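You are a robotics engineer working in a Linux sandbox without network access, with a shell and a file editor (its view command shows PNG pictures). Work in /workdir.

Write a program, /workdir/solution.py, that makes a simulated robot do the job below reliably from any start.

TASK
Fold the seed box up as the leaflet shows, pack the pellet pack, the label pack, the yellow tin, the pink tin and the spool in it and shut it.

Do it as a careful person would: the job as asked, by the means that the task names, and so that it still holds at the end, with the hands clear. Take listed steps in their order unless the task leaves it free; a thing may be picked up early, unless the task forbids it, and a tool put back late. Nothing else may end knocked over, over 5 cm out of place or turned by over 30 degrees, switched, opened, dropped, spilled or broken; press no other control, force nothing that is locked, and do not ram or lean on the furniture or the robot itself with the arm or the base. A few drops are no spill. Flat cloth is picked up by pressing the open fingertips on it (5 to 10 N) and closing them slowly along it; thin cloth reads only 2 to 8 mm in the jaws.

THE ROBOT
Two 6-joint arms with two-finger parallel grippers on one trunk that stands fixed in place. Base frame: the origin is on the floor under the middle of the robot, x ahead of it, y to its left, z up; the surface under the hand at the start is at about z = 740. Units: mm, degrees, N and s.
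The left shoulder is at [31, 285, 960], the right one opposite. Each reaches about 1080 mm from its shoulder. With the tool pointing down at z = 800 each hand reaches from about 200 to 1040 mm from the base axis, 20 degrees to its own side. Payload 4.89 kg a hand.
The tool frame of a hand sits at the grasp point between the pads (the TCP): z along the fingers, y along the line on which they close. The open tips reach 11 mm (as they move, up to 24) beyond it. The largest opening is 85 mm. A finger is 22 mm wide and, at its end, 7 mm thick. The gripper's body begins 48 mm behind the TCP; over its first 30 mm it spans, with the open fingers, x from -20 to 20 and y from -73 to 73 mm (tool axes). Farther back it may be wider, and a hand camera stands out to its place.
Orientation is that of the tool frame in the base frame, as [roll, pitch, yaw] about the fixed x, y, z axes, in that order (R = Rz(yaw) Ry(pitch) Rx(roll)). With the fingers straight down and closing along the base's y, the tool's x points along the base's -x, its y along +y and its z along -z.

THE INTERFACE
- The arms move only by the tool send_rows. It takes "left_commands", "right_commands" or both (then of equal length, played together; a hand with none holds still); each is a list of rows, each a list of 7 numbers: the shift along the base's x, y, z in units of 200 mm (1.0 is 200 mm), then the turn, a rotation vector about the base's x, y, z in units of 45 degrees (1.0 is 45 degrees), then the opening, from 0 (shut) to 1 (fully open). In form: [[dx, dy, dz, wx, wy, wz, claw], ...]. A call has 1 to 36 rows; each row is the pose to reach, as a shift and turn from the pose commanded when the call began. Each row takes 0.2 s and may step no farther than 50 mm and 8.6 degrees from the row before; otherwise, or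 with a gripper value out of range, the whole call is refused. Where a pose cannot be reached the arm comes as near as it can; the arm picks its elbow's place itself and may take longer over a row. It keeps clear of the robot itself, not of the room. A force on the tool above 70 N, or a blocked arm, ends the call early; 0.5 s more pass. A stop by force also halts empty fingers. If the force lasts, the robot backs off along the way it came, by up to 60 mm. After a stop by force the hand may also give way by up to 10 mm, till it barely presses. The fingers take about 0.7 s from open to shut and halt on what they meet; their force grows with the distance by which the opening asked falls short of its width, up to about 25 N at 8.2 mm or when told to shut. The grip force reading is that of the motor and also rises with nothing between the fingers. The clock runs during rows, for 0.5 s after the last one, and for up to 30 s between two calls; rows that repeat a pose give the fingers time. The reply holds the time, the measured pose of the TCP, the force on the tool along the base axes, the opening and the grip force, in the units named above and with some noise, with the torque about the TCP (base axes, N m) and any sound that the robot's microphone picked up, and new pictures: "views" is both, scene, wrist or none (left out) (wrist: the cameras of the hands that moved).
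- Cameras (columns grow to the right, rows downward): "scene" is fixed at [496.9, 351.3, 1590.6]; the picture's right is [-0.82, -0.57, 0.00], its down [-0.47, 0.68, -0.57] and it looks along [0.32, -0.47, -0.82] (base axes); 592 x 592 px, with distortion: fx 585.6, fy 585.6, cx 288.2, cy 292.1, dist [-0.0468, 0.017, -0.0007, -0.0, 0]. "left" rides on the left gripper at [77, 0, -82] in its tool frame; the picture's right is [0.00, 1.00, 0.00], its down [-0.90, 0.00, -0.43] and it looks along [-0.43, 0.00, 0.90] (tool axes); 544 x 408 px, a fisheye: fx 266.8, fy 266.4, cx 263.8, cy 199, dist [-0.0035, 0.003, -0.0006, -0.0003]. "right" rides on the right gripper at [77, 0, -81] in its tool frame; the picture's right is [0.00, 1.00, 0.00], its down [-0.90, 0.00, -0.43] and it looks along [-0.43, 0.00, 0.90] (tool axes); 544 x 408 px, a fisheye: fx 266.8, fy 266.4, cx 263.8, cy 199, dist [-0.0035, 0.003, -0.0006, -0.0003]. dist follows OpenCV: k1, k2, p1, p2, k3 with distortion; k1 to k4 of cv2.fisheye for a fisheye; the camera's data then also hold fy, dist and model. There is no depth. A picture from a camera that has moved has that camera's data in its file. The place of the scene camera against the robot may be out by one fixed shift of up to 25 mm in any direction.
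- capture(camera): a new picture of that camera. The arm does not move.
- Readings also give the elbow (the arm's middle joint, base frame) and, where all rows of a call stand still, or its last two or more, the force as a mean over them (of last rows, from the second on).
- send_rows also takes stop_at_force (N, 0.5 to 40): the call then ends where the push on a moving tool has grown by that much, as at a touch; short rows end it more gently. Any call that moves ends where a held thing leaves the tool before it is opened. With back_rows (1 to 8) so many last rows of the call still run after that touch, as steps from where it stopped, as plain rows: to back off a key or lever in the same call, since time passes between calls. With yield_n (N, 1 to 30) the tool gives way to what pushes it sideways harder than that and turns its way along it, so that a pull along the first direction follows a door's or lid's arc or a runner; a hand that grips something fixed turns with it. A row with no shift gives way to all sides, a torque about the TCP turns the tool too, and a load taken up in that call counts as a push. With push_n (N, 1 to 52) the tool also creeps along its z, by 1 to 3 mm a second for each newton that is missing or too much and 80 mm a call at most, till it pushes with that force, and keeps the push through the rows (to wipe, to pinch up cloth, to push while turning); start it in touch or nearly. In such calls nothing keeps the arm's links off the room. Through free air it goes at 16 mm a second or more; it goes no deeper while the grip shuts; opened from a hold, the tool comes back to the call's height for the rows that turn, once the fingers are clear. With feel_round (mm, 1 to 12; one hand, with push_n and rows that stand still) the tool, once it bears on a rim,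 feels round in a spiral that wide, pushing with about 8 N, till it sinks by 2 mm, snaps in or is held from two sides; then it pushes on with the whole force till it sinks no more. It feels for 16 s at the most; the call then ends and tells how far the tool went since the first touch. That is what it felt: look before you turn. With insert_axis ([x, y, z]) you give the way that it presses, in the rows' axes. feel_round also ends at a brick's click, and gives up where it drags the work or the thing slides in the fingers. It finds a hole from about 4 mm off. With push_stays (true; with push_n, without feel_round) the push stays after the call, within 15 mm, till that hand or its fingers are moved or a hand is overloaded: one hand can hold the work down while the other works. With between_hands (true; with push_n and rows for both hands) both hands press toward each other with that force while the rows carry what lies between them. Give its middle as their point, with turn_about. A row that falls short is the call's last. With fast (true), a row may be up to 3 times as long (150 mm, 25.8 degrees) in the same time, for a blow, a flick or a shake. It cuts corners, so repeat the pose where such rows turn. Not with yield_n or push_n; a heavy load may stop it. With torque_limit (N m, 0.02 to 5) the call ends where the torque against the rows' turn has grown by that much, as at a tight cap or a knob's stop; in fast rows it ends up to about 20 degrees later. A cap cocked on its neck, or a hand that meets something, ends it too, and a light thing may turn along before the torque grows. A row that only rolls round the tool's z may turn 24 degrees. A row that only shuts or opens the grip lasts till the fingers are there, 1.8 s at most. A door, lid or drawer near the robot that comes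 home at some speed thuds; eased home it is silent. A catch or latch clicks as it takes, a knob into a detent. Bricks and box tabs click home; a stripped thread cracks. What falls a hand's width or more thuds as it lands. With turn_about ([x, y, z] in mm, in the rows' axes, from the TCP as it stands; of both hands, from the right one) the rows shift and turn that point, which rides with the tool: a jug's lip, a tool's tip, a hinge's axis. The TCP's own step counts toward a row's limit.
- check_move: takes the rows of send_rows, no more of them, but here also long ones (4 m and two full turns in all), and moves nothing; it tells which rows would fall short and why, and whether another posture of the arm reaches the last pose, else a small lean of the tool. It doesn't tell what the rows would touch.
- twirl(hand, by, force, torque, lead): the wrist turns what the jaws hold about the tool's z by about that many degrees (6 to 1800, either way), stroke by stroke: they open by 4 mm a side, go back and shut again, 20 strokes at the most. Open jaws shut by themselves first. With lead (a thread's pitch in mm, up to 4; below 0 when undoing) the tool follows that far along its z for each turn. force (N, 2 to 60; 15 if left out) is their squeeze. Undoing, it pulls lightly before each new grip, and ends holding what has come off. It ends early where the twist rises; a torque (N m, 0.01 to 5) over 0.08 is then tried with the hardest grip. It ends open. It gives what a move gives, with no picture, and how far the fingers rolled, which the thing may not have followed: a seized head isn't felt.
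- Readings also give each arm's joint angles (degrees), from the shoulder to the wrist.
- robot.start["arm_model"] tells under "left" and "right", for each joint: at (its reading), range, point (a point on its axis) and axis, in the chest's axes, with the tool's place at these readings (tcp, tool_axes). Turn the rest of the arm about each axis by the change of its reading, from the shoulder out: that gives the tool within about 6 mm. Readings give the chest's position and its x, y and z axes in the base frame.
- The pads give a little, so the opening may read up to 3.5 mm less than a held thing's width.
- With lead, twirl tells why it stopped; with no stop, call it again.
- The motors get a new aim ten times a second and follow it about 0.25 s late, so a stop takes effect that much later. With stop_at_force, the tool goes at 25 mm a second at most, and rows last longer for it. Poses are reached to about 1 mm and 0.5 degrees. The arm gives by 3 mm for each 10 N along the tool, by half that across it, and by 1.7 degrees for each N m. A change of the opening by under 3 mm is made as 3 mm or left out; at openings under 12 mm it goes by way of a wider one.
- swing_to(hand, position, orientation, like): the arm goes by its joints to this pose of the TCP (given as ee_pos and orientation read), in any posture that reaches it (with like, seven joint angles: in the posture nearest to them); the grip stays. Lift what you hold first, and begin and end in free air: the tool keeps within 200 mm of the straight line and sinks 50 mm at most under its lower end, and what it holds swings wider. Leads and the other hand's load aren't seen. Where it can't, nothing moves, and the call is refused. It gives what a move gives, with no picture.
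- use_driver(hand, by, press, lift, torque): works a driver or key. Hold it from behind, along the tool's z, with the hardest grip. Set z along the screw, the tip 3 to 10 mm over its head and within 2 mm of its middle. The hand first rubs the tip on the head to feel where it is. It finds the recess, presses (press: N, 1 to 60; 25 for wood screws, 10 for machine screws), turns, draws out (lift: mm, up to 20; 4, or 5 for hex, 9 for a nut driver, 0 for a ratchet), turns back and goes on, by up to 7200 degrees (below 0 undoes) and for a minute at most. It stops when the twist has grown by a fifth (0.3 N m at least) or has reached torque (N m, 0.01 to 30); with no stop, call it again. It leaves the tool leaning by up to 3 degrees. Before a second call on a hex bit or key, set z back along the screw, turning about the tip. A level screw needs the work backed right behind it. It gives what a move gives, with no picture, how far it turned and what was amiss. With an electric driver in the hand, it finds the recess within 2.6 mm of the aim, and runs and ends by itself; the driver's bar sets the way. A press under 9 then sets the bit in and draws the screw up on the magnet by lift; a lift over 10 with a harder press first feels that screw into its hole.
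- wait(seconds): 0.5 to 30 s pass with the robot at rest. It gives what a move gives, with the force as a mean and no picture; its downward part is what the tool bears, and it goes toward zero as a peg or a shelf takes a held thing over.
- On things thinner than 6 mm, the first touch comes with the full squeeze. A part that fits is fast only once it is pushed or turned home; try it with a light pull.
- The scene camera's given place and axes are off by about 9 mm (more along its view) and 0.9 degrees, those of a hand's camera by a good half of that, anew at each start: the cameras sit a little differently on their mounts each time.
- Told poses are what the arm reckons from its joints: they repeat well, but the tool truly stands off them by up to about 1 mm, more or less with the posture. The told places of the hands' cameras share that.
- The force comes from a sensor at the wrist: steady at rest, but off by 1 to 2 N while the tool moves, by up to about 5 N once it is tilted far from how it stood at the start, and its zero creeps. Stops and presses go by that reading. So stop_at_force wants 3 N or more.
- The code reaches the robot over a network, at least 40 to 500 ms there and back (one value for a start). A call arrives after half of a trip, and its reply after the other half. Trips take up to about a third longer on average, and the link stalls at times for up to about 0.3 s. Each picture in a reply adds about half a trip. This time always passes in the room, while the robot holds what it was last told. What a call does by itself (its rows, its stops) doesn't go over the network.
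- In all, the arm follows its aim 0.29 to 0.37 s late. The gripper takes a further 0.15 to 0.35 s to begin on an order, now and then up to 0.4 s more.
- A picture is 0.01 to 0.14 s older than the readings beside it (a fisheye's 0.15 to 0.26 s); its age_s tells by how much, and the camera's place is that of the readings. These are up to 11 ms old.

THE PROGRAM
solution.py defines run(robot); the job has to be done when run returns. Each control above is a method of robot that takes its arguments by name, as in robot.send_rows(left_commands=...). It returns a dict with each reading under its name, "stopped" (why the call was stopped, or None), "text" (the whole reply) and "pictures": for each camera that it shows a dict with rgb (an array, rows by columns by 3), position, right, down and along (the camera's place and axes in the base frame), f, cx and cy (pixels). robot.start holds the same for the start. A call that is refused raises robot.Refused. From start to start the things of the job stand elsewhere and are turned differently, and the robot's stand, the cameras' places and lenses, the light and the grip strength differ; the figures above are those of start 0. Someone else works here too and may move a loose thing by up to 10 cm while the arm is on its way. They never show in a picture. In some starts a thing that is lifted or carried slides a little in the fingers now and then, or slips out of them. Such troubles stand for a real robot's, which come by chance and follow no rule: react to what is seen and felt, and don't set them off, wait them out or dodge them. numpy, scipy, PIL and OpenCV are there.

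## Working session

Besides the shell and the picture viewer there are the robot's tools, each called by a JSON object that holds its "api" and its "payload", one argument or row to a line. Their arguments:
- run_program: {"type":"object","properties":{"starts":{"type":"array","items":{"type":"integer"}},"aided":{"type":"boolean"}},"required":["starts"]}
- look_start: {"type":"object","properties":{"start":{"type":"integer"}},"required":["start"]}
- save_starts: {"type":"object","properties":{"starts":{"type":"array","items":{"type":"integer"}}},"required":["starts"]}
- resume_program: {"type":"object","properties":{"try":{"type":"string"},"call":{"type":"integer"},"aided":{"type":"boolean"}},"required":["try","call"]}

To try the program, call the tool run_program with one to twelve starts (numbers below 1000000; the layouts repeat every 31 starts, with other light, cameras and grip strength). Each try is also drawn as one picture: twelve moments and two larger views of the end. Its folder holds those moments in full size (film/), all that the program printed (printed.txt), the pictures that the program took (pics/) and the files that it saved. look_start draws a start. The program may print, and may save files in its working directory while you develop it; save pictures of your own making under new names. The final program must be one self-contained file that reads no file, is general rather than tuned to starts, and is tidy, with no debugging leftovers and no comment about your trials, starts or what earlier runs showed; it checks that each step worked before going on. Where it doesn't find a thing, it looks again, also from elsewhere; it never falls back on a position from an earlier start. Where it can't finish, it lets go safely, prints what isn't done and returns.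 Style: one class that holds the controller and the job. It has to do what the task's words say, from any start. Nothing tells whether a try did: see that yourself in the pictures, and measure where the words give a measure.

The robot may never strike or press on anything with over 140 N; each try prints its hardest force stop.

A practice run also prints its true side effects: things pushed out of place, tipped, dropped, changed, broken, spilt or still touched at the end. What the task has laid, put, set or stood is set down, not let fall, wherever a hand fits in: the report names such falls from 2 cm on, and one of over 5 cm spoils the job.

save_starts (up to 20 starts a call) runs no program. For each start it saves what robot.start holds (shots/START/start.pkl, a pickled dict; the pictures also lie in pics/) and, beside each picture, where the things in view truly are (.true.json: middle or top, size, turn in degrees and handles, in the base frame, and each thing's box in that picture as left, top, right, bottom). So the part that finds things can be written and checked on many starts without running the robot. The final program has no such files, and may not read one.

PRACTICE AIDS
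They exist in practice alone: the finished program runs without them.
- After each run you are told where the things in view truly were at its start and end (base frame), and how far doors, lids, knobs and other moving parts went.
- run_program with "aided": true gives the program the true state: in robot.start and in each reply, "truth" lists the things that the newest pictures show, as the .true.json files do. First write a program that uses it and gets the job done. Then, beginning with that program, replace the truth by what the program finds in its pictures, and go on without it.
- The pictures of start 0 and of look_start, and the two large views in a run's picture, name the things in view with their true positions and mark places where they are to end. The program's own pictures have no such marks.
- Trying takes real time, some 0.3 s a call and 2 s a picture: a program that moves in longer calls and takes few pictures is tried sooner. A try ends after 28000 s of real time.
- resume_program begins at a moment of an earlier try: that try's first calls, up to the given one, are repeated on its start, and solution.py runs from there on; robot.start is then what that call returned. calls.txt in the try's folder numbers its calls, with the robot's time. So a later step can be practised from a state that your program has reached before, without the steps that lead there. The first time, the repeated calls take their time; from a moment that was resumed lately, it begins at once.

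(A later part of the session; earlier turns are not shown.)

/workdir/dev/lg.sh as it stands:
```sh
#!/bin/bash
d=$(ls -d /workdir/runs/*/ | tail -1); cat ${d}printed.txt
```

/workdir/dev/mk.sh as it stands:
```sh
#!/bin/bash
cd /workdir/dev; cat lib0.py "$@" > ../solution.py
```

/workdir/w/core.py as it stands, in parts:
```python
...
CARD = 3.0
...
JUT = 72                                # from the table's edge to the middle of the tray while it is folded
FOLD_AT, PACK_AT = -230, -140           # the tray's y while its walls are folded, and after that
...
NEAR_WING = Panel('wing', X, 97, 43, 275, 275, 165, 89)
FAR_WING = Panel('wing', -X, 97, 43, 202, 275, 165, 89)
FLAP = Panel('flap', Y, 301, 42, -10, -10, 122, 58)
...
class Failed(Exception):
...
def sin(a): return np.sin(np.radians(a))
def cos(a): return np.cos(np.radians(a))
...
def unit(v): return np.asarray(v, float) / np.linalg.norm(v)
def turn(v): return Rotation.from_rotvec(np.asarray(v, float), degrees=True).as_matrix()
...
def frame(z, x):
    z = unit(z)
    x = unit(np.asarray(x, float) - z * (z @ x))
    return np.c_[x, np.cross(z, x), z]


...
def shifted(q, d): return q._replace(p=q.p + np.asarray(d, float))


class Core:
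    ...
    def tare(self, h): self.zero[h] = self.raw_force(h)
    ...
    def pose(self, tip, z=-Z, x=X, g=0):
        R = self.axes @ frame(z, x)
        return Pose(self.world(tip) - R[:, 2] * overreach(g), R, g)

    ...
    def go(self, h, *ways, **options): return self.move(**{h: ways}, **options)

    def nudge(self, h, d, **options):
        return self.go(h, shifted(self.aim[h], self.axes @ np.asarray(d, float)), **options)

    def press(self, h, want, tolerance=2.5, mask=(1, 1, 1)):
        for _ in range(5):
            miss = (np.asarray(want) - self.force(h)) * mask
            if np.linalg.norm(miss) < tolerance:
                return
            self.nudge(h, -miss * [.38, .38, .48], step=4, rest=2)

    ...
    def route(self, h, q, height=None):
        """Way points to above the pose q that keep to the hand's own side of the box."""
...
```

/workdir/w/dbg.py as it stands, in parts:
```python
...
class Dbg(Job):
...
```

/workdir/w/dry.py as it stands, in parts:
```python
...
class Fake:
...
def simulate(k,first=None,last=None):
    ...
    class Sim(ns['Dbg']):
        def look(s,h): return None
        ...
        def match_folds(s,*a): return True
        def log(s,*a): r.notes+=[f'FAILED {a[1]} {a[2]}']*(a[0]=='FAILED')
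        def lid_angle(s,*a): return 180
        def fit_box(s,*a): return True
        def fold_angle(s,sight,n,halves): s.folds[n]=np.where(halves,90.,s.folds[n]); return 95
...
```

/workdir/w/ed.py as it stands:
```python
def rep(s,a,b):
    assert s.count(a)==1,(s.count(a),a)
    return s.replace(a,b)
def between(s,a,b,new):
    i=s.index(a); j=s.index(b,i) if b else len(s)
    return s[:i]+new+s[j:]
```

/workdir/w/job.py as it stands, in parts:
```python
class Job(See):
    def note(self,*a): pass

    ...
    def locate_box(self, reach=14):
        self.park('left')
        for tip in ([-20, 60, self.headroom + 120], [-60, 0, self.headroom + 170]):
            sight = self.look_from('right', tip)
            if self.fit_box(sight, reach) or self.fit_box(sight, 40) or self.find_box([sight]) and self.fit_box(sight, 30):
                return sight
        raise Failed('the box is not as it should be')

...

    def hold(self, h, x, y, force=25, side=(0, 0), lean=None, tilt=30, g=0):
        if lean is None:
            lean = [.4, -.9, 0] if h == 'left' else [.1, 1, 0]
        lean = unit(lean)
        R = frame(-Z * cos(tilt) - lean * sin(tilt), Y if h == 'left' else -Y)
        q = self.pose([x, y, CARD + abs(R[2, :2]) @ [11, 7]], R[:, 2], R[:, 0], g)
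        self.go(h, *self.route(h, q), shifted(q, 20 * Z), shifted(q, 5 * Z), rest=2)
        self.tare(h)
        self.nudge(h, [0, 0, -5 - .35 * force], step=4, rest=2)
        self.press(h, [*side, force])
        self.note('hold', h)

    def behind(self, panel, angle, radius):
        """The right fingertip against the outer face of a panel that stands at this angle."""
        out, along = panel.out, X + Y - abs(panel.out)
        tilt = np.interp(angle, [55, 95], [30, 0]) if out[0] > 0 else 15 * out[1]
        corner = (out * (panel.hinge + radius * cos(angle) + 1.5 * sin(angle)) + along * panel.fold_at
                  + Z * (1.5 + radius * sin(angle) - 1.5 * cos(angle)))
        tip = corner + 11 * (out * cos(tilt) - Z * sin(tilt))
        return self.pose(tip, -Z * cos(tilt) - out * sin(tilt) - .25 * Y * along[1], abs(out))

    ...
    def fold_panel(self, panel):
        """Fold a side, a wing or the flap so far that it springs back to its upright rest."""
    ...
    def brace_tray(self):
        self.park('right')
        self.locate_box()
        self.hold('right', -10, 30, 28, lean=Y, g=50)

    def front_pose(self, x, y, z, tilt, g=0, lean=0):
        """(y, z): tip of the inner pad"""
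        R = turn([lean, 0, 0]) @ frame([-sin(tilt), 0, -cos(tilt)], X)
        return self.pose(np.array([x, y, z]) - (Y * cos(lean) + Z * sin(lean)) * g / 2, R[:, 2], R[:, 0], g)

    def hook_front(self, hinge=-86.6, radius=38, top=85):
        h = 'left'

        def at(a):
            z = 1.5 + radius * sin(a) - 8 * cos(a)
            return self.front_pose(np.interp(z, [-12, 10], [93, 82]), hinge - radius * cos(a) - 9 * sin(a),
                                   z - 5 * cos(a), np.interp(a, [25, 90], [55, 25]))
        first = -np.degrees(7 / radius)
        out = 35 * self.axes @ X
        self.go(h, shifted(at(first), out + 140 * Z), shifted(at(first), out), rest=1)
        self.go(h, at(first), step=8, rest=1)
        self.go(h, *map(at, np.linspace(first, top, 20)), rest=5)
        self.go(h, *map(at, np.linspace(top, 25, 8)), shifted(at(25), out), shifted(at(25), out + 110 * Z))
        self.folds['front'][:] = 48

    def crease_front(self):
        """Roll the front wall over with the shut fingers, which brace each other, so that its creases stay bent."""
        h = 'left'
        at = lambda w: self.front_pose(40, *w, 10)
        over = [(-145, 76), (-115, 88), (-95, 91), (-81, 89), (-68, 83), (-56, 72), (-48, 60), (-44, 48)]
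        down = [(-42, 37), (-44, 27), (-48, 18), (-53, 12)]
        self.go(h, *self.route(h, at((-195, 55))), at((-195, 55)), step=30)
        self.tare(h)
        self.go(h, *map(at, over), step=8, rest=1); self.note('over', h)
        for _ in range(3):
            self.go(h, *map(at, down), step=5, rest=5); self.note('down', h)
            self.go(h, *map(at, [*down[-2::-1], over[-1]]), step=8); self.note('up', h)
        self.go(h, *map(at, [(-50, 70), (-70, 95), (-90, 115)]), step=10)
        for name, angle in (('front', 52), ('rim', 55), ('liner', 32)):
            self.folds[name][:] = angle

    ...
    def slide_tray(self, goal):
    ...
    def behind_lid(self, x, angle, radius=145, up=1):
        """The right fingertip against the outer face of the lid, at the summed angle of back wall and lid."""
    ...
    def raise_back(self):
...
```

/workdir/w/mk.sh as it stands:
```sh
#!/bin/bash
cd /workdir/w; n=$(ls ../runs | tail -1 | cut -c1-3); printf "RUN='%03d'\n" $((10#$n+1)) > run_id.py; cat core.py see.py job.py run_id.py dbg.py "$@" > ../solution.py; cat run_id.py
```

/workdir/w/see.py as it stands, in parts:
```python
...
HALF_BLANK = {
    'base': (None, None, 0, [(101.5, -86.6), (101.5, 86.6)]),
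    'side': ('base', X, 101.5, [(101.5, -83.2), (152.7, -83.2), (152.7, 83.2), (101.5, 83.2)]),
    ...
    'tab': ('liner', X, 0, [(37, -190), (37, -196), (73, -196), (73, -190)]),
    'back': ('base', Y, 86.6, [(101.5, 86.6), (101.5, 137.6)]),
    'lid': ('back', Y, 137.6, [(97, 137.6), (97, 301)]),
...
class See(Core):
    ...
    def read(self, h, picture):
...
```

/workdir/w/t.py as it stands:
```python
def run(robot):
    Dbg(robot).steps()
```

```bash
cd /workdir/w; sed -n 331,640p job.py; cat dbg.py
```

```text
            q = self.pose([x, -82.5, 58], [-.2, .1, -1])
            self.go(h, shifted(q, 25 * Z), shifted(q, 4 * Z), rest=3)
            self.tare(h)
            self.nudge(h, -19 * Z, step=3, rest=2)
            self.press(h, force * Z, mask=Z); self.note('rim', h)
            self.rise(h, 80)
            if self.clicks >= 2:
                return True
        return False

    def fold_front(self):
        self.park('right')
        self.hold('right', -10, -30, 28, lean=Y, g=50)
        self.hook_front()
        self.clicks = 0
        for _ in range(3):
            self.brace_tray()
            self.crease_front()
            if self.roll_front() and self.click_front():
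                for name, angle in (('side', 89), ('front', 89.5), ('rim', 85), ('liner', 95)):
                    self.folds[name][:] = angle
                return
        raise Failed('the tabs of the front wall do not click home')

    def slide_tray(self, goal):
        h = 'left'
        self.park('right')
        self.locate_box()
        self.park('right')
        q = self.pose([40, -83.3, 22], [-.2, 0, -1], X, 35)
        self.go(h, *self.route(h, q, 90), q)
        self.go(h, q._replace(g=0), rest=4)
        self.set_box(goal)
        self.go(h, self.pose([40, -83.3, 20], [-.2, 0, -1]), step=10, swing=3, rest=2)
        self.go(h, self.aim[h]._replace(g=24), rest=3)
        self.locate_box()

    def fold_lid_edges(self):
        self.slide_tray([self.edge + JUT, PACK_AT, 180])
        self.go('right', self.pose([0, 400, 200]))
        self.hold('left', -10, 200, lean=[.6, -.8, 0], tilt=35, side=(-2, 0))
        for panel in (NEAR_WING, FAR_WING, FLAP):
            self.fold_panel(panel)

    def behind_lid(self, x, angle, radius=145, up=1):
        """The right fingertip against the outer face of the lid, at the summed angle of back wall and lid."""
        wall = min(angle, 90) if up > 0 else np.interp(angle, [0, 45, 140], [0, 45, 90])
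        along, out = np.array([0, cos(angle), sin(angle)]), np.array([0, sin(angle), -cos(angle)])
        hinge = np.array([x, 86.6 + 51 * cos(wall), 1.5 + 51 * sin(wall)])
        tilt = np.interp(angle, [50, 150], [50, 25])
        z, top = np.array([0, -sin(tilt), -cos(tilt)]), np.array([0, -cos(tilt), sin(tilt)])
        gap = 1.5 + 20 * max(0, np.tan(np.radians(90 - tilt - angle)) if angle < 60 else 0)
        if up > 0:
            return self.pose(hinge + radius * along + (gap + 2 + 7 * abs(out @ top)) * out, z - .25 * X, X)
        return self.pose(hinge + radius * along + (gap + 11 * abs(out @ top)) * out, z, -top)

    def raise_back(self):
        h = 'right'
        self.rise('left')
        self.hold('left', 0, -25)
        at = lambda a: self.behind_lid(88, a)
        start = shifted(at(-3), 40 * self.axes @ Y)
        self.go(h, *self.route(h, start), shifted(start, 30 * Z), start, at(-3), step=30, rest=1)
        self.go(h, *map(at, np.linspace(0, 105, 26)), rest=8)
        self.go(h, *map(at, np.linspace(100, 25, 12)), shifted(at(25), 70 * self.axes @ Y), shifted(at(25), 90 * self.axes @ Y + 140 * Z))
        self.rise('left')
        self.folds['back'][:], self.folds['lid'][:] = 38, 1
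        self.headroom = 220
        self.locate_box()
        if self.folds['back'][0] < 20:
            raise Failed('the back wall has not come up')

    # Packing

    def room_for(self, name, points):
        return min([gap(thing_solids(self.things[n], p), points).min() for n, p in self.places.items() if n != name] + [15])

    def grasp(self, name, way=(0, 0, 0)):
        """The side from which the left hand leans over the thing, the room for its fingers and the reach it lacks."""
        thing, spot = self.things[name], np.r_[self.places[name][:2], TABLE] + way
        home = azimuth(ARM_FOOT['left'] - spot)
        if thing.length == thing.width:
            bearings = home + np.array([0, 20, -20, 40, -40, 60, -60, 85, -85])
        else:
            bearings = [home + wrap(2 * (self.places[name][2] - home)) / 2]
        fingers = np.array([(x, j * (thing.width / 2 + 15), 0) for x in (-12, 0, 20) for j in (-1, 1)])
        knuckles = np.array([(x, j * (thing.width / 2 + 35), 0) for x in (-5, 35) for j in (-1, 1)])
        walls = [solid for solid in self.box_now() if solid[:, 2].max() > TABLE + 20]

        def room_at(bearing):
            R = turn(Z * bearing)
            return min(self.room_for(name, spot + fingers @ R.T), gap(walls, spot + knuckles @ R.T).min())
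        bearing = max(bearings, key=lambda b: min(room_at(b), 5))
        lean = turn(Z * bearing) @ X
        return lean, room_at(bearing), np.linalg.norm((spot + lean * WRIST * sin(TILT) - ARM_FOOT['left'])[:2]) - REACH

    def lane(self, name):
        """The best way along which a thing can be drawn to where it can be gripped, and the room on that way."""
        spot = np.r_[self.places[name][:2], TABLE]
        corners = thing_solids(self.things[name], self.places[name])[0]
        home = unit((ARM_FOOT['left'] - spot) * [1, 1, 0])

        def room_on(way):
            _, room, lack = self.grasp(name, way)
            passing = self.room_for(name, np.vstack([corners + way * t for t in np.linspace(.2, 1, 8)]))
            return min(room, passing, -lack, spot[0] + way[0] - self.edge - 25, 15)
        ways = [turn(Z * a) @ home * length for length in range(30, 200, 20) for a in (0, -20, 20, -40, 40, -60)]
        return max(((way, room_on(way)) for way in ways), key=lambda lane: lane[1])

    def easy(self, name):
        _, room, lack = self.grasp(name)
        return room >= 5 if lack < 0 else self.lane(name)[1] >= 15

    def draw_near(self, name):
        h, spot = 'left', np.r_[self.places[name][:2], TABLE + self.things[name].height]
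        away = unit((spot - ARM_FOOT[h]) * [1, 1, 0])
        R = frame(-Z * cos(45) + away * sin(45), np.cross(Z, away))
        q = Pose(spot + 3 * away + 5 * Z - R[:, 2] * overreach(0), R, 0)
        self.go(h, shifted(q, 60 * Z - 40 * away), shifted(q, 20 * Z), shifted(q, 5 * Z), rest=2)
        self.go(h, shifted(q, -3 * Z), step=4, rest=1); self.note('on top', h)
        way = self.lane(name)[0]
        self.go(h, shifted(self.aim[h], way), step=12, rest=1)
        self.go(h, shifted(self.aim[h], 70 * Z))
        self.places[name][:2] += way[:2]

    def search(self, name):
        """Look for a thing from high above and from several sides."""
        for x, y, j in ((720, 150, 0), (780, 250, -1), (780, 50, -1), (680, -50, 0), (700, 420, -1)):
            R = frame([.2, 0, -1], [-.3 - (j == 0), -j, 0])
            self.rise('left')
            self.go('left', Pose(np.array([x, y, TABLE + 280]), R, 85), rest=2)
            if self.find_thing(name, [self.look('left')]):
                return True
        return False

    def fetch(self, name):
        h = 'left'
        for _ in range(8):
            if name not in self.places and not self.search(name):
                raise Failed(f'the {name} is not to be seen')
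            lean, _, lack = self.grasp(name)
            spot = np.r_[self.places[name][:2], TABLE]
            R = frame(-Z * cos(TILT) - lean * sin(TILT), lean)
            at = lambda tip, g: Pose(tip - R[:, 2] * overreach(g), R, g)
            above = spot + 75 * Z + 10 * lean + unit((ARM_FOOT[h] - spot) * [1, 1, 0]) * max(0, lack)
            self.go(h, at(above, 85), rest=2)
            if not self.find_thing(name, [self.look(h)]):
                del self.places[name]
                continue
            if np.linalg.norm(self.places[name][:2] - spot[:2]) > 15:
                continue
            lean, room, lack = self.grasp(name)
            if lack > 0 or room < -2:
                self.draw_near(name)
                continue
            thing, R = self.things[name], frame(-Z * cos(TILT) - lean * sin(TILT), lean)
            tip = np.r_[self.places[name][:2], TABLE + GRIP_HEIGHT] - 3 * lean
            self.go(h, at(tip + 30 * Z, thing.width + 16), rest=1)
            if not self.go(h, at(tip, thing.width + 16), step=5, stop_at_force=6):
                self.go(h, self.aim[h]._replace(g=thing.width - 6), rest=4)
                self.note('gripped', h)
                if abs(self.measured(h).g - thing.width + 1) < 3.5:
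                    self.held = name
                    return
            self.go(h, self.aim[h]._replace(g=thing.width + 20), rest=3)
            self.rise(h, 80)
        raise Failed(f'the {name} cannot be picked up')

    def let_go(self):
        name, self.held = self.held, None
        self.go('left', self.aim['left']._replace(g=self.things[name].width + 7), rest=3)
        self.rise('left', 100)

    def stow(self, name, slots):
        """Set the held thing down at the first of these places where it reaches the tray's floor; tell which."""
        h, g = 'left', self.aim['left'].g
        at = lambda x, y, up: self.pose([x - 3, y, GRIP_HEIGHT + up], [-sin(TILT), 0, -cos(TILT)], X, g)
        lifted = shifted(self.aim[h], 36 * Z)
        clear = shifted(lifted, self.axes @ Y * min(0, -165 - self.tip(h)[1]))
        lane = min(slots[0][0], 0)
        self.go(h, lifted, clear, at(lane, -165, 36), at(lane, -150, 68))
        for slot in slots:
            self.go(h, at(self.tip(h)[0] + 3, self.tip(h)[1], 68), at(*slot, 68), at(*slot, 52), rest=1)
            self.go(h, at(*slot, -3), step=5, stop_at_force=4)
            self.note('set down', h)
            if self.tip(h)[2] < GRIP_HEIGHT + CARD + 12:
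                break
        self.let_go()
        self.go(h, shifted(self.aim[h], self.axes @ Y * (-170 - slot[1])))
        return np.array(slot)

    def free_slots(self, name, stowed):
        """Places for a thing in the tray, those farthest from the other things first."""
        thing = self.things[name]
        if all(np.linalg.norm(place - THINGS[n].slot) < 8 for n, place in stowed.items()):
            return [thing.slot, np.add(thing.slot, (-4, 0)), thing.slot]
        slots = [np.array([x * (84 - thing.length / 2), y * (47 - thing.width / 2)]) for x in np.linspace(-1, 1, 7) for y in (-1, 0, 1)]
        room = lambda slot: min(np.max(abs(slot - place) - np.add(self.things[n][1:3], thing[1:3]) / 2 - (0, 11)) for n, place in stowed.items())
        return sorted(slots, key=room, reverse=True)[:4]

    def pack(self):
        stowed, waiting = {}, list(THINGS)
        for _ in range(6):
            self.park('right')
            self.headroom = 110
            try:
                while waiting:
                    for name in waiting:
                        if name not in self.places and not self.search(name):
                            raise Failed(f'the {name} is not to be seen')
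                    nearest = min(waiting, key=lambda n: np.linalg.norm(self.places[n][:2] - ARM_FOOT['left'][:2]))
                    name = next(filter(self.easy, waiting), nearest)
                    self.fetch(name)
                    del self.places[name]
                    stowed[name] = self.stow(name, self.free_slots(name, stowed))
                    waiting.remove(name)
            except Slipped:
                self.note('slipped', 'left')
            self.headroom = 220
            seen = self.tray_contents(self.locate_box())
            for name in [n for n in THINGS if n not in self.places and not (n in stowed and n in seen)]:
                self.park('right')
                if self.search(name):
                    stowed.pop(name, None)
                elif name in seen:
                    stowed[name] = seen[name]
            waiting = [n for n in THINGS if n not in stowed]
            if not waiting:
                return
        raise Failed('things keep slipping out of the fingers')

    # Shutting

    def swing_lid(self, first, last):
        """Push the lid from one angle to another; False if it jams."""
        self.go('right', *(self.behind_lid(10, a, 110, -1) for a in np.linspace(first, last, int(abs(last - first) / 4) + 2)), rest=2)
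        self.note(f'lid {last}')
        return np.linalg.norm(self.force('right')) < 9

    def tuck_lid(self):
        """Swing the lid down against a left fingertip that stops the tray, then bends the flap in past the rim."""
        stop = lambda y, z: self.pose([10, y - 9.5, z - 5.5], [0, .5, -.866], -Y)
        finger = lambda y, z: self.pose([10, y, z], [0, .18, -1], -Y)
        behind = self.behind_lid(10, 35, 110, -1)
        start = shifted(behind, 80 * self.axes @ Y)
        self.go('right', shifted(start, 60 * self.axes @ Y + 170 * Z), shifted(start, 40 * self.axes @ Y + 40 * Z), start, behind)
        self.go('left', stop(-130, 130), stop(-105, 40), rest=1)
        self.go('left', stop(-86, 40), step=4, rest=2)
        self.set_box(self.box_place() + np.r_[2 * self.axes[:2, 1], 0])
        self.swing_lid(35, 125)
        self.tare('right')
        if not self.swing_lid(125, 155):
            return False
        self.go('left', stop(-120, 45), finger(-130, 84))
        self.go('left', finger(-116, 84), finger(-100, 76), finger(-84, 60), step=4, rest=2); self.note('flap bent')
        self.go('left', finger(-84, 48), step=4, rest=2)
        tucked = self.swing_lid(155, 163) and self.swing_lid(163, 168)
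        self.go('left', finger(-86, 62), finger(-130, 80))
        return tucked

    def hold_lid(self):
        """Keep the lid pressed down while its creases settle, and let it go slowly."""
        self.go('right', *(self.behind_lid(10, a, 110, -1) for a in (173, 178, 181)), step=4, rest=2); self.note('lid down', 'right')
        self.robot.wait(seconds=30)
        self.nudge('right', 25 * Z, step=2, rest=2)

    def push_from_edge(self):
        """Push the box wholly onto the table."""
        at = lambda x: self.pose([x, 0, 28], [-.25, 0, -1])
        way = self.edge + 115 - self.origin[0]
        if way > 10:
            self.park('right')
            self.go('left', *self.route('left', at(135), 100), at(135))
            self.go('left', at(114 - way), step=6, rest=2)
            self.go('left', at(130 - way), shifted(at(130 - way), 100 * Z))
            self.set_box(self.box_place() + [way, 0, 0])

    def shut(self):
        for _ in range(2):
            tucked = self.tuck_lid()
            self.nudge('left', [0, -100, 50])
            if tucked:
                self.hold_lid()
                self.push_from_edge()
            else:
                self.swing_lid(155, 70)
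            self.park('left')
            self.folds['flap'][:] = 86
            if (self.lid_angle(self.look_from('right', [-20, 60, 340])) > 160 and
                    self.lid_angle(self.look_from('right', [70, 20, 150], [-.3, 0, -1])) > 174):
                return self.park('right')
        raise Failed('the lid does not stay shut')

    def stand_clear(self):
        """Put down what is held, and take both hands up."""
        for h in HANDS:
            try:
                if h == 'left' and self.held:
                    self.held = None
                    self.nudge(h, -(self.tip(h)[2] - 4) * Z, step=5, stop_at_force=4)
                if self.measured(h).g > self.aim[h].g + 3:
                    self.go(h, self.aim[h]._replace(g=min(self.measured(h).g + 12, 85)), rest=3)
                self.rise(h, 200)
            except (Failed, self.robot.Refused) as trouble:
                print(f'The {h} hand cannot be taken up: {trouble}')

    STEPS = ('survey', 'place_blank', 'fold_sides', 'fold_ears', 'fold_front', 'fold_lid_edges', 'raise_back', 'pack', 'shut')

np.set_printoptions(precision=1, suppress=True, linewidth=200)
import pickle,os,glob
class Dbg(Job):
    peek=None
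    def __init__(s, robot):
        super().__init__(robot); s.n=0; s.truth={}; s.seen={}; s.see(s.reply); s.stage=None; s.tag=None
        s.dry=getattr(robot,'dry',None) is True
        if s.dry:
            if robot.state: s.__dict__.update({k:v for k,v in robot.state.items() if k not in('aim','dry')})
            return
        val=lambda f: np.array(list(map(float,os.path.basename(f)[:-4].split('_'))))
        if s.reply['time_s']>1:
            near=[f for f in glob.glob('/workdir/w/st/*.pkl') if (abs(val(f)-val(s.key()))<[.9,25,25]).all()]
            if not near: raise SystemExit('no state for '+s.key())
            d=pickle.load(open(max(near,key=os.path.getmtime),'rb')); s.aim={h:Pose(*q) for h,q in d.pop('aim').items()}
            s.__dict__.update(d); s.see(s.reply); print('state loaded')
        else:
            s.tag='%03d'%(round(sum(s.reply['left_ee_pos'])*10+sum(s.reply['right_ee_pos'])*10)%1000); print('log',s.tag)
    def key(s): return '/workdir/w/st/%.1f_%.0f_%.0f.pkl'%(s.reply['time_s'],sum(s.reply['left_ee_pos'])*10,sum(s.reply['right_ee_pos'])*10)
    def state(s):
        d={k:v for k,v in s.__dict__.items() if k not in('robot','reply','aim','dry','peek')}; d['aim']={h:tuple(q) for h,q in s.aim.items()}; return d
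    def save(s):
        if not s.dry: pickle.dump(s.state(),open(s.key(),'wb'))
    def move(s,**kw):
        if s.peek and not s.dry: kw['views']=s.peek
        try: return super().move(**kw)
        finally: s.save()
    def see(s,r):
        s.seen={x['name'].replace('seed box ',''):x for x in r.get('truth') or []}; s.truth.update(s.seen)
    def sent(s,rows):
        s.n+=1; s.see(s.reply)
        known=('stopped in','time_s','left_','right_','chest','left joints allow','right joints allow')
        extra=[l for l in s.reply['text'].split('\n') if not l.startswith(known)]
        if s.peek: s.angles()
        if extra or s.reply['stopped']: s.log(f'#{s.n} >>',' / '.join(extra)[:200], str(s.reply['stopped'] or '')[:70])
    def log(s,*a):
        if s.dry: return
        with open(f'/workdir/w/log/{RUN}_{s.tag}.txt','a') as f: print(*a,file=f)
    def look(s,h):
        r=s.robot.capture(camera=h); s.n+=1; s.see(r); s.reply={**s.reply,'time_s':r.get('time_s',s.reply['time_s'])}
        pickle.dump(dict(h=h,picture=r['pictures'][h],seen=s.seen,state=s.state()),open(f'/workdir/w/log/{RUN}_{s.tag}_{s.n:03d}.pkl','wb'))
        s.angles(); return s.read(h,r['pictures'][h])
    def error(s):
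        b=s.seen.get('seed box') or s.truth.get('seed box')
        if not b: return ''
        e=s.box_place()-[*b['centre'][:2],b['yaw']]; e[2]=wrap(e[2]); return e
    def note(s,tag,*a):
        if s.dry: return
        t=f'#{s.n} {tag} t={s.reply["time_s"]:.0f}'
        if tag=='calibrated': return s.log(t,'err',s.error(),'in %.2f'%np.mean(abs(a[0])<1),*s.mount.values())
        if tag=='fit':
            b=s.seen.get('seed box'); e=a[2][:3]-[*b['centre'][:2],b['yaw']] if b else np.zeros(3); e[2]=wrap(e[2])
            return s.log(t,'good',a[0],'stray',a[1],'err',e if b else '?',' '.join(f'{n[:2]}{n[-2:] if " " in n else ""}{h if len(h)<2 else ""}={v:.0f}' for (n,h),v in zip(a[3],a[2][3:])))
        if tag=='thing':
            b=s.seen.get(a[0]); e=np.array(a[2])-[*b['centre'][:2],b['yaw']] if b and a[2] is not None else '?'
            if not isinstance(e,str): e[2]=wrap(2*e[2])/2*('pack' in a[0])
            return s.log(t,a[0],'%.2f'%a[1],a[2],'err',e,'SIDE'*(a[3] is not None and a[3]!=THINGS[a[0]]))
        if tag=='tray': return s.log(t,a[0],'%.2f'%a[1],a[2])
        if tag=='angle': return s.log(t,a[0],'%.1f'%a[1])
        for h in a or HANDS:
            m=s.measured(h)
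            t+=f' | {h[0].upper()} {s.tip(h)} e{s.axes.T@(m.p-s.aim[h].p)} F{s.force(h)} g{m.g:.1f}'
        s.log(t)
    def press(s,*a,**k):
        if not s.dry: return super().press(*a,**k)
    def angles(s):
        ab=lambda n: ''.join(w[0] for w in n.split()).upper() if ' ' in n else n
        b=s.seen.get('seed box')
        s.log(f'   look {s.n}',' '.join(f'{ab(n)}={x["now"]:.0f}' for n,x in sorted(s.seen.items()) if 'now' in x and abs(x['now'])>=.5),('box',b['centre'],b['yaw'],b['tilt']) if b else '')
    def tuck_lid(s):
        s.peek='wrist'
        try: return super().tuck_lid()
        finally: s.peek=None
    def steps(s,first=None,last=None):
        names=list(s.STEPS); names=names[names.index(first or names[0]):names.index(last or names[-1])+1]
        for n in names:
            s.save(); s.log(f'=== {n} after call {s.n} t={s.reply["time_s"]:.1f} edge={s.edge}')
            try:
                if getattr(s,n)() is False: raise Failed(n)
            except Failed as e:
                s.log('FAILED',n,e); print('FAILED',n,e); s.stand_clear(); return
        s.save(); s.log(f'=== end after call {s.n} t={s.reply["time_s"]:.1f}')
```

```bash
cd /workdir/w; python - <<'E'
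s=open('dry.py').read()
old="""        def log(s,*a): r.notes+=[f'FAILED {a[1]} {a[2]}']*(a[0]=='FAILED')
"""
new="""        def log(s,*a):
            if a[0]=='FAILED': r.notes.append(f'FAILED {a[1]} {a[2]}')
"""
assert old in s
open('dry.py','w').write(s.replace(old,new))
E
./mk.sh t.py; nproc; time OMP_NUM_THREADS=1 N=2 timeout 560 python dry.py L $(seq 100 199) > /tmp/dry100.txt 2>&1; wc -l /tmp/dry100.txt; grep -cE 'FAILED' /tmp/dry100.txt; grep -E 'FAILED|!!|r-|r[0-4] ' /tmp/dry100.txt | cut -c1-260 | head -70
```

```text
RUN='056'
2
102 /tmp/dry100.txt
0
    !! MISS(884, 'left', 4, 'far') park(left):182 < locate_box(25):576 < place_blank():667
    !! MISS(884, 'left', 6, 'far') park(left):182 < locate_box(25):576 < place_blank():667
real	3m58.639s
user	7m42.800s
sys	0m0.249s
```

```bash
cd /workdir/w; grep -B1 '!!' /tmp/dry100.txt | cut -c1-400; head -20 /tmp/dry100.txt | cut -c1-260; awk '{print $4}' /tmp/dry100.txt | sort -n | tail -3
```

```text
112: 321 calls 879s r15 ASIDE pel [880. 164.] r15 ASIDE lab [792. 236.] [-150   85  -23] r15 pel r15 lab r15 yel r15 draw pin 30 r15 pin r15 spo
    !! MISS(884, 'left', 4, 'far') park(left):182 < locate_box(25):576 < place_blank():667
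    !! MISS(884, 'left', 6, 'far') park(left):182 < locate_box(25):576 < place_blank():667
100: 353 calls 952s r15 ASIDE pin [760.  72.] r15 ASIDE spo [652.  96.] [-73  18   0] [55 30 50] [18 60 50] [-30  55  50] [-77  71  44] r15 lab r15 draw pel 170 r15 pel r15 yel r15 pin r15 spo
101: 290 calls 815s [-189 -131    9] r15 pel r15 lab r15 yel r15 pin r15 spo
102: 290 calls 816s [-176  -23   -6] r15 pel r14 lab r15 yel r15 pin r15 spo
103: 295 calls 829s [-106 -228   19] r15 lab r15 yel r15 draw pel 70 r15 pel r15 pin r15 spo
104: 308 calls 853s r15 ASIDE yel [680. 184.] [-71  42 -13] r15 pel r15 lab r15 yel r15 pin r15 draw spo 70 r15 spo
105: 290 calls 816s [-29 -90 -33] r15 pel r15 lab r15 yel r15 pin r15 spo
106: 295 calls 824s [-111  -76   31] r15 pel r15 lab r15 yel r15 draw pin 70 r15 pin r15 spo
107: 295 calls 827s [-134 -185    1] r15 draw pel 130 r15 pel r15 lab r15 yel r15 pin r15 spo
108: 295 calls 829s [-61 -43  -9] r15 lab r15 yel r15 pin r15 draw pel 110 r15 pel r15 spo
109: 295 calls 831s [-143  -31  -23] r15 pel r15 draw lab 170 r15 lab r15 yel r15 pin r15 spo
110: 330 calls 908s [-140 -152    0] [57 25 50] [23 58 50] [-25  57  50] [-83  76  50] [-33  30  20] r15 pel r15 lab r15 yel r15 pin r15 spo
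111: 295 calls 834s [-161 -152   22] r15 lab r15 yel r15 draw pel 190 r15 pel r15 pin r15 spo
112: 321 calls 879s r15 ASIDE pel [880. 164.] r15 ASIDE lab [792. 236.] [-150   85  -23] r15 pel r15 lab r15 yel r15 draw pin 30 r15 pin r15 spo
    !! MISS(884, 'left', 4, 'far') park(left):182 < locate_box(25):576 < place_blank():667
    !! MISS(884, 'left', 6, 'far') park(left):182 < locate_box(25):576 < place_blank():667
113: 290 calls 814s [-106 -134   23] r15 pel r15 lab r15 yel r15 pin r15 spo
114: 290 calls 816s [-152 -168   24] r15 pel r15 lab r15 yel r15 pin r15 spo
115: 295 calls 828s [-130 -217   -7] r15 pel r15 lab r15 yel r15 draw pin 30 r15 pin r15 spo
116: 295 calls 833s [-172 -259  -25] r15 pel r15 lab r15 draw yel 70 r15 yel r15 pin r15 spo
117: 295 calls 834s [-177  -42   23] r15 pel r15 draw lab 70 r15 lab r15 yel r15 pin r15 spo
930s
933s
952s
```

```bash
cd /workdir; ls; ls dev | head -50; ls start0/pics; cat start0/pics/000_scene.true.json 2>/dev/null | head -c 600; ls runs | tail -8
```

```text
dev
leaf.png
m0.png
m1.png
pics
runs
shots
solution.py
start0
v.png
w
cam.py
col.py
e1.py
e2.py
e3.py
e4.py
e5.py
kin.py
lay.py
lg.sh
lib0.py
mk.sh
o1.py
ops.py
reach.py
v1.py
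v2.py
000_left.json
000_left.png
000_right.json
000_right.png
000_scene.json
000_scene.png
053_start43
053_start44
053_start45
053_start53
053_start55
053_start56
054_start44
055_start44
```

View /workdir/start0/pics/000_scene.png

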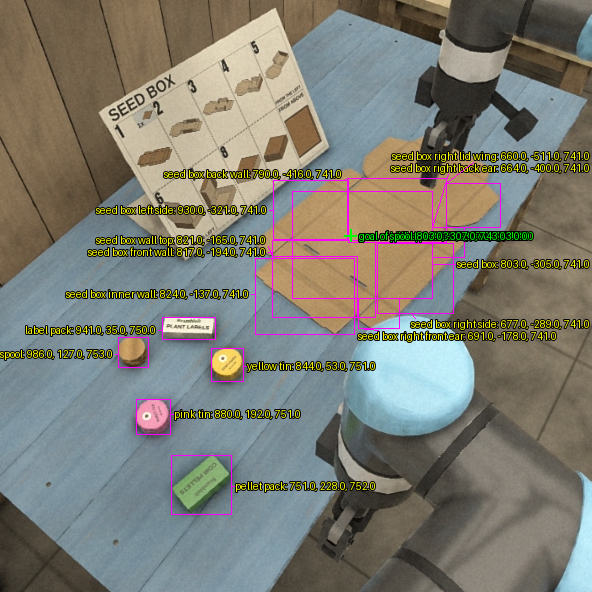

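View /workdir/leaf.png

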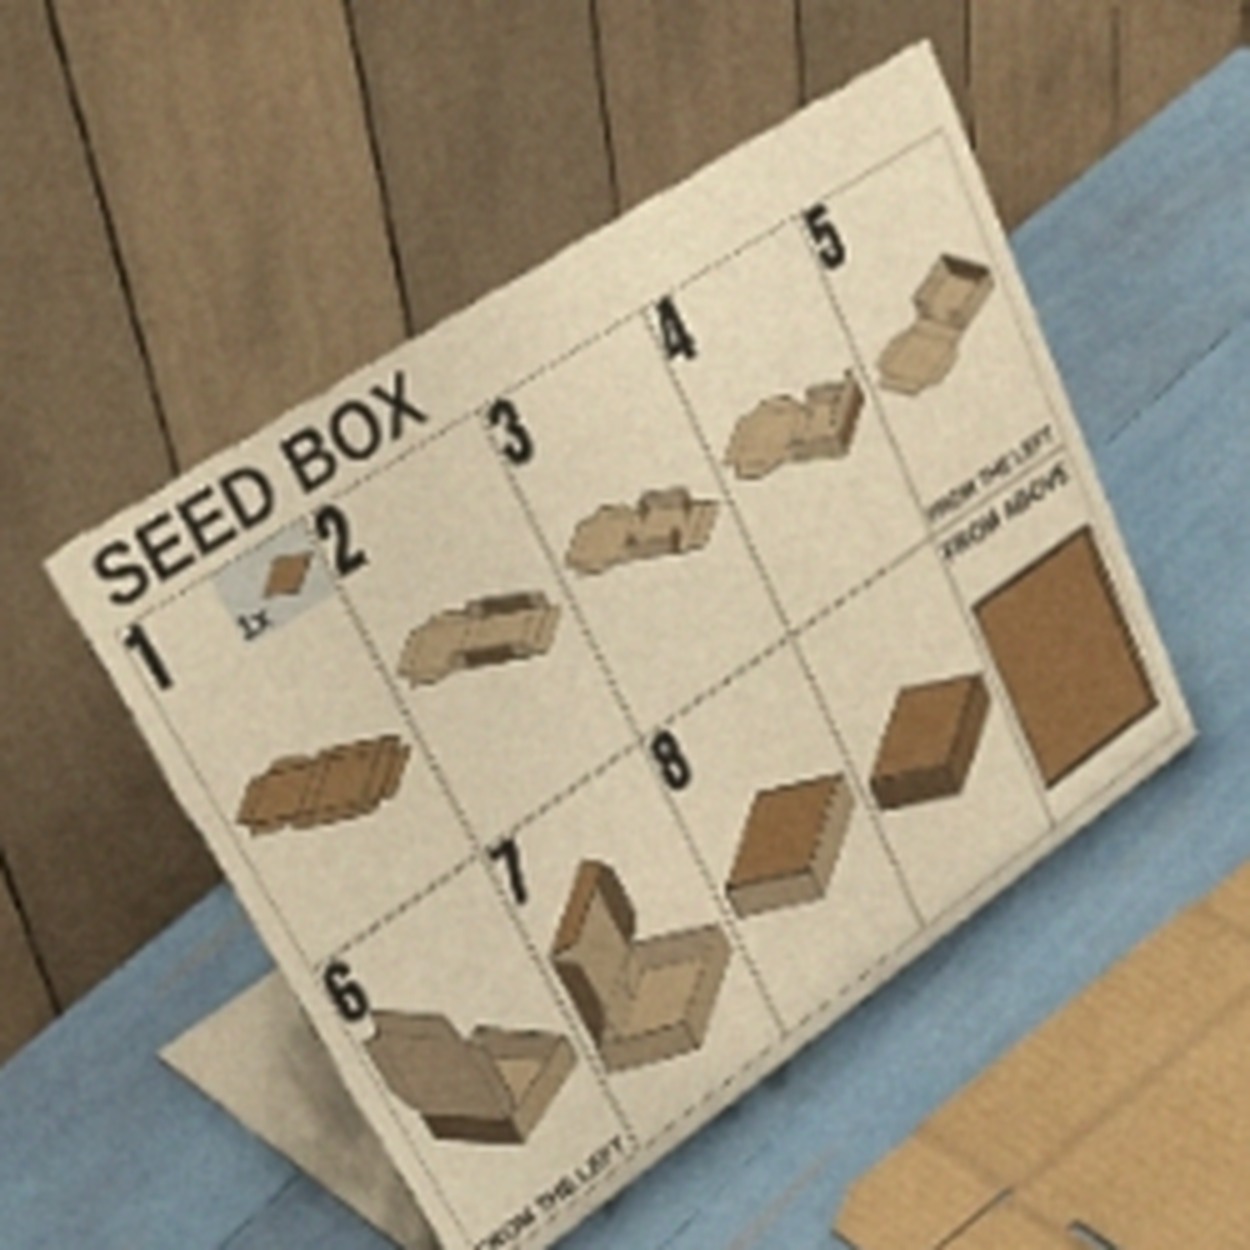

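```bash
cd /workdir/w; cat t2.py lg.sh sum.sh ed.py; ls log | grep -E '^053.*txt'; for s in 43 45 53; do head -3 ../runs/053_start$s/printed.txt; done; f=$(head -1 ../runs/053_start43/printed.txt | cut -d' ' -f2); sed -n '/=== fold_lid_edges/,/=== pack/p' log/053_$f.txt | cut -c1-260
```

```text
def run(robot):
    s=Dbg(robot)
    s.crease_front()
    s.log('flat',s.roll_front())
    s.brace_tray()
    s.crease_front()
    s.peek='wrist'
    s.log('flat',s.roll_front())
    s.log('click',s.click_front())
#!/bin/bash
sed 's/[LR]BE=.. //g; s/(.box., //; s/si\[0.*li=9. ba/ba/; s/[LR]FE=.. //g; s/[LR]S=.. //g; s/g0.0//g; s/ e\[[^]]*\]//g; s/FW=[89]. //; s/IW=[89]. //; s/WT=[89]. //; s/\.0,/,/g' | sed -E 's/ +/ /g' | cut -c1-${1:-140}
#!/bin/bash
# brief summary of logs
for f in "$@"; do echo "--- $f"; grep -E "FAILED|angle t|calibrated|>>|slipped|set down|drag|tray|rolled|rim t|lid down|=== end" $f | grep -v "right hand): the held" | grep -v "force on the tool changed" | sed -E 's/ e\[[^]]*\]//g; s/ t=[0-9]+//; s/ +/ /g' | cut -c1-110 | tr '\n' ';' ; echo; done
def rep(s,a,b):
    assert s.count(a)==1,(s.count(a),a)
    return s.replace(a,b)
def between(s,a,b,new):
    i=s.index(a); j=s.index(b,i) if b else len(s)
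    return s[:i]+new+s[j:]
053_078.txt
053_102.txt
053_244.txt
053_290.txt
053_352.txt
053_457.txt
053_493.txt
053_649.txt
053_793.txt
053_890.txt
log 290
log 244
log 078
=== fold_lid_edges after call 161 t=410.0 edge=590.2850546601779
#162 >>  stopped in row 4 (right hand): the held thing left the tool; the comma
#162 stop t=411 | L [ 29.4 -80.7  79.1] e[0. 0. 0.] F[ 0.   0.4 -0.3] g0.0 | R [-9.1 29.4 90.7] e[0. 0. 0.] F[ 0.5 -0.5 -0.3] g49.6
   look 168 FW=89 IW=89 LBE=90 LS=89 RBE=91 RFE=90 RS=89 WT=90 ('box', [666.0, -230.0, 742.0], 178.0, 0)
#168 fit t=422 good 899 stray 0 err [ 0.3  1.1 -0.1] si[0]=88 si[1]=89 frar[0]=89 frar[1]=91 baar[0]=91 baar[1]=91 fr=90 ri=85 li=95
   look 178 FW=89 IW=90 LBE=90 LS=89 RBE=91 RFE=90 RS=89 WT=89 ('box', [662.0, -141.0, 742.0], 180.0, 0)
#178 fit t=443 good 906 stray 0 err [-0.3  1.7 -0.4] si[0]=88 si[1]=90 frar[0]=90 frar[1]=91 baar[0]=92 baar[1]=91 fr=90 ri=85 li=95
#184 hold t=458 | L [ -9.6 199.9   8.3] e[-1.5  0.8 17.3] F[-0.1 -0.7 25.7] g0.0
#186 over t=468 | R [ 78.9 274.7  13.9] e[ 0.6 -0.3  2.9] F[1.9 0.1 3.8] g0.0
#188 over t=475 | R [ 78.2 274.7  12.8] e[-0.1 -0.4  1.8] F[ 0.7 -0.1  3.8] g0.0
#190 over t=482 | R [ 78.3 274.5  12.5] e[-0.1 -0.5  1.5] F[ 1.8 -0.5  3.4] g0.0
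   look 194 LBE=90 LS=89 RBE=91 RLW=94 RS=89 ('box', [662.0, -141.0, 742.0], 180.0, 0)
#194 fit t=492 good 431 stray 0 err [ 0.8  1.5 -0.3] si[0]=89 si[1]=90 frar[0]=90 frar[1]=91 baar[0]=92 baar[1]=91 fr=90 ri=85 li=95 wi[0]=92
#194 angle t=492 wing 92.2
#201 edge t=507 | R [-150.4  202.     1. ] e[-5.9  0.4  4. ] F[-18.    0.5   2.6] g0.0
#202 arc t=511 | L [ -8.2 199.6   8.1] e[ 2.4  2.5 23.5] F[ 9.5 -0.6 35.5] g0.0 | R [-129.3  202.    37.9] e[-4.   0.   5.9] F[-10.6  -0.8   9.1] g0.0
#205 over t=520 | R [-79.3 275.1  13.5] e[-0.8  0.1  2.5] F[-3.4 -0.   3.5] g0.0
#207 over t=526 | R [-79.  274.7  12.9] e[-0.5 -0.2  1.9] F[-3.  -2.2  2.9] g0.0
#209 over t=533 | R [-78.7 275.   12.3] e[-0.3  0.1  1.3] F[-1.2 -1.4  3.5] g0.0
   look 213 LBE=90 LLW=94 LS=89 RBE=91 RLW=94 RS=89 ('box', [662.0, -141.0, 742.0], 180.0, 0)
#213 fit t=541 good 403 stray 0 err [ 0.8  1.5 -0.4] si[0]=91 si[1]=90 frar[0]=90 frar[1]=91 baar[0]=92 baar[1]=91 fr=90 ri=85 li=95 wi[0]=92 wi[1]=95
#213 angle t=541 wing 94.6
#219 edge t=553 | R [-10.9 355.7   1. ] e[-0.8  6.8  2.9] F[-1.1 18.4  4.1] g0.0
#220 arc t=556 | L [ -8.5 199.7   8. ] e[-2.4 -1.4 23.9] F[-0.6 -8.2 34.9] g0.0 | R [-10.8 333.2  38.5] e[-0.7  3.8  6. ] F[ 2.  10.5 11.3] g0.0
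#223 over t=564 | R [-10.5 298.   26.2] e[-0.5  0.8  1.3] F[-0.5  3.5  0.3] g0.0
#225 over t=570 | R [-10.1 298.   25.7] e[-0.1  0.9  0.8] F[0.6 2.9 1.1] g0.0
#227 over t=575 | R [ -9.9 298.   25.5] e[0.1 0.9 0.6] F[-1.   2.9  0.8] g0.0
   look 231 LBE=90 LLW=94 LS=89 LF=69 RBE=91 RLW=94 RS=89 ('box', [662.0, -141.0, 742.0], 180.0, 0)
#231 fit t=584 good 678 stray 0 err [ 0.5  1.4 -0.3] si[0]=91 si[1]=89 frar[0]=90 frar[1]=91 baar[0]=92 baar[1]=91 fr=90 ri=85 li=95 wi[0]=93 wi[1]=95 fl=68
#231 angle t=584 flap 68.4
=== raise_back after call 231 t=583.9 edge=590.2850546601779
#236 hold t=595 | L [  0.6 -25.2   8.1] e[-1.6  0.6 14.3] F[ 0.3 -0.9 25.6] g0.0
   look 244 FW=89 IW=90 LBE=90 LLW=94 LF=69 RFE=90 RLW=94 WT=89 ('box', [662.0, -140.0, 741.0], 180.0, 0)
#244 fit t=620 good 761 stray 0 err [-0.6  0.5 -0.3] si[0]=88 si[1]=89 frar[0]=90 frar[1]=91 baar[0]=92 baar[1]=89 fr=89 ri=85 li=95 ba=37 li=-1 wi[0]=92 wi[1]=94 fl=71
=== pack after call 244 t=620.1 edge=590.2850546601779
```

```bash
cd /workdir/w; cp core.py core_055.py; cp see.py see_055.py; cp job.py job_055.py; cat > /tmp/e.py <<'E'
from ed import *
s=open('see.py').read()
s=rep(s,"'base': (None, None, 0, [","'base': (None, -Y, -86.6, [")
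s=rep(s,"'back': ('base', Y, 86.6,","'back': (None, Y, 86.6,")
open('see.py','w').write(s)
s=open('job.py').read()
s=between(s,"    def hold(self","    def behind(self",'''    def hold_pose(self, h, x, y, lean, tilt=30, g=0):
        R = frame(-Z * cos(tilt) - unit(lean) * sin(tilt), Y if h == 'left' else -Y)
        return self.pose([x, y, CARD + abs(R[2, :2]) @ [11, 7]], R[:, 2], R[:, 0], g)

    def bear_down(self, h, force, side=(0, 0)):
        """From 5 mm over the card, press it onto the table."""
        self.tare(h)
        self.nudge(h, [0, 0, -5 - .35 * force], step=4, rest=2)
        self.press(h, [*side, force])
        self.note('hold', h)

    def hold(self, h, x, y, side=(0, 0)):
        """Pin the tray's floor: with the shut left hand, or with both fingers of the right one, so that it cannot turn."""
        q = self.hold_pose(h, x, y, [.4, -.9, 0]) if h == 'left' else self.hold_pose(h, x, y, Y, g=50)
        self.go(h, *self.route(h, q), shifted(q, 20 * Z), shifted(q, 5 * Z), rest=2)
        self.bear_down(h, 25 if h == 'left' else 28, side)

''')
s=rep(s,"self.hold('right', -10, 30, 28, lean=Y, g=50)","self.hold('right', -10, 30)")
s=rep(s,"self.hold('right', -10, -30, 28, lean=Y, g=50)\n        self.hook_front()","self.hold('right', -10, -30)\n        self.hook_wall('left', -1, 38, 85, 25)\n        self.folds['front'][:] = 48")
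s=between(s,"    def hook_front(","    def crease_front(",'''    def hook_wall(self, h, j, radius, top, last_tilt):
        """Raise the front wall (j = -1) or the back wall (j = 1) by its end, which juts over the table's edge."""
        def at(a):
            z = 1.5 + radius * sin(a) - 8 * cos(a)
            return self.front_pose(np.interp(z, [-12, 10], [93, 82]), j * (86.6 + radius * cos(a) + 9 * sin(a)),
                                   z - 5 * cos(a), np.interp(a, [25, 90], [55, last_tilt]))
        first = -np.degrees(7 / radius)
        out = 35 * self.axes @ X
        self.go(h, shifted(at(first), out + 140 * Z), shifted(at(first), out), rest=1)
        self.go(h, at(first), step=8, rest=1)
        self.go(h, *map(at, np.linspace(first, top, 20)), rest=5); self.note('wall up', h)
        self.go(h, *map(at, np.linspace(top, 25, 8)), shifted(at(25), out), shifted(at(25), out + 110 * Z))

''')
s=between(s,"    def fold_lid_edges(","    def behind_lid(",'''    def erect_back(self):
        """Stand the back wall upright; let go, it leans back far enough to leave the tray open."""
        self.hold('left', 0, -25)
        self.hook_wall('right', 1, 31, 90, 58)
        self.headroom = 220
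        self.folds['back'][:], self.folds['lid'][:] = 38, 1
        self.locate_box()
        if self.folds['back'][0] < 15:
            raise Failed('the back wall has not come up')

    def fold_back(self):
        self.slide_tray([self.edge + JUT, PACK_AT, 180])
        self.erect_back()

    def fold_lid_edges(self):
        """Rock the box back until its lid lies on the table, fold the wings and the flap, and stand it up again."""
        slope, q = self.folds['back'][0], self.hold_pose('left', -10, 200, [.6, -.8, 0], 35)
        arc = [shifted(q, self.axes @ [0, 113 * (cos(a) - 1), 113 * sin(a) + 5]) for a in np.linspace(slope + 15, 0, 12)]
        self.go('right', self.pose([0, 400, 250]))
        self.go('left', *self.route('left', arc[0]), *arc, rest=2)
        self.bear_down('left', 25, (-2, 0))
        self.headroom = 130
        self.folds['back'][:] = self.folds['lid'][:] = 0
        self.go('right', self.pose([-20, 340, 170], x=[.3, 1, 0]), rest=2)
        self.fold_angle(self.look('right'), 'base', [True, True])
        for panel in (NEAR_WING, FAR_WING, FLAP):
            self.fold_panel(panel)
        self.go('right', self.pose([0, 400, 250]))
        self.go('left', *arc[::-1], shifted(arc[0], -60 * q.R[:, 2]))
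        self.headroom = 220
        self.folds['base'][:], self.folds['back'][:], self.folds['lid'][:] = 0, slope, 1
        self.locate_box()
        self.erect_back()

''')
s=between(s,"    def raise_back(","    # Packing","")
s=rep(s,"'fold_lid_edges', 'raise_back'","'fold_back', 'fold_lid_edges'")
open('job.py','w').write(s)
E
PYTHONPATH=. python /tmp/e.py; ./mk.sh t.py; N=12 python dry.py L 0 6 | cut -c1-220
cat > t2.py <<'E'
def run(robot):
    s=Dbg(robot); s.peek='both'
    s.erect_back()
E
./mk.sh t2.py; grep -nE "^(17[6-9]|180)\b" ../runs/053_start43/calls.txt | cut -c1-100
```

```text
RUN='056'
0: 314 calls 890s [-158   84    8] r15 pel r15 yel r15 draw lab 70 r15 lab r15 pin r15 draw spo 50 r15 spo
6: 314 calls 880s [-106  -12   20] r15 draw pel 150 r15 pel r15 draw lab 30 r15 lab r15 yel r15 pin r15 spo
RUN='056'
176:176 439.7 s send_rows
177:177 442.9 s send_rows
178:178 443.1 s capture
179:179 446.1 s send_rows
180:180 451.3 s send_rows
```

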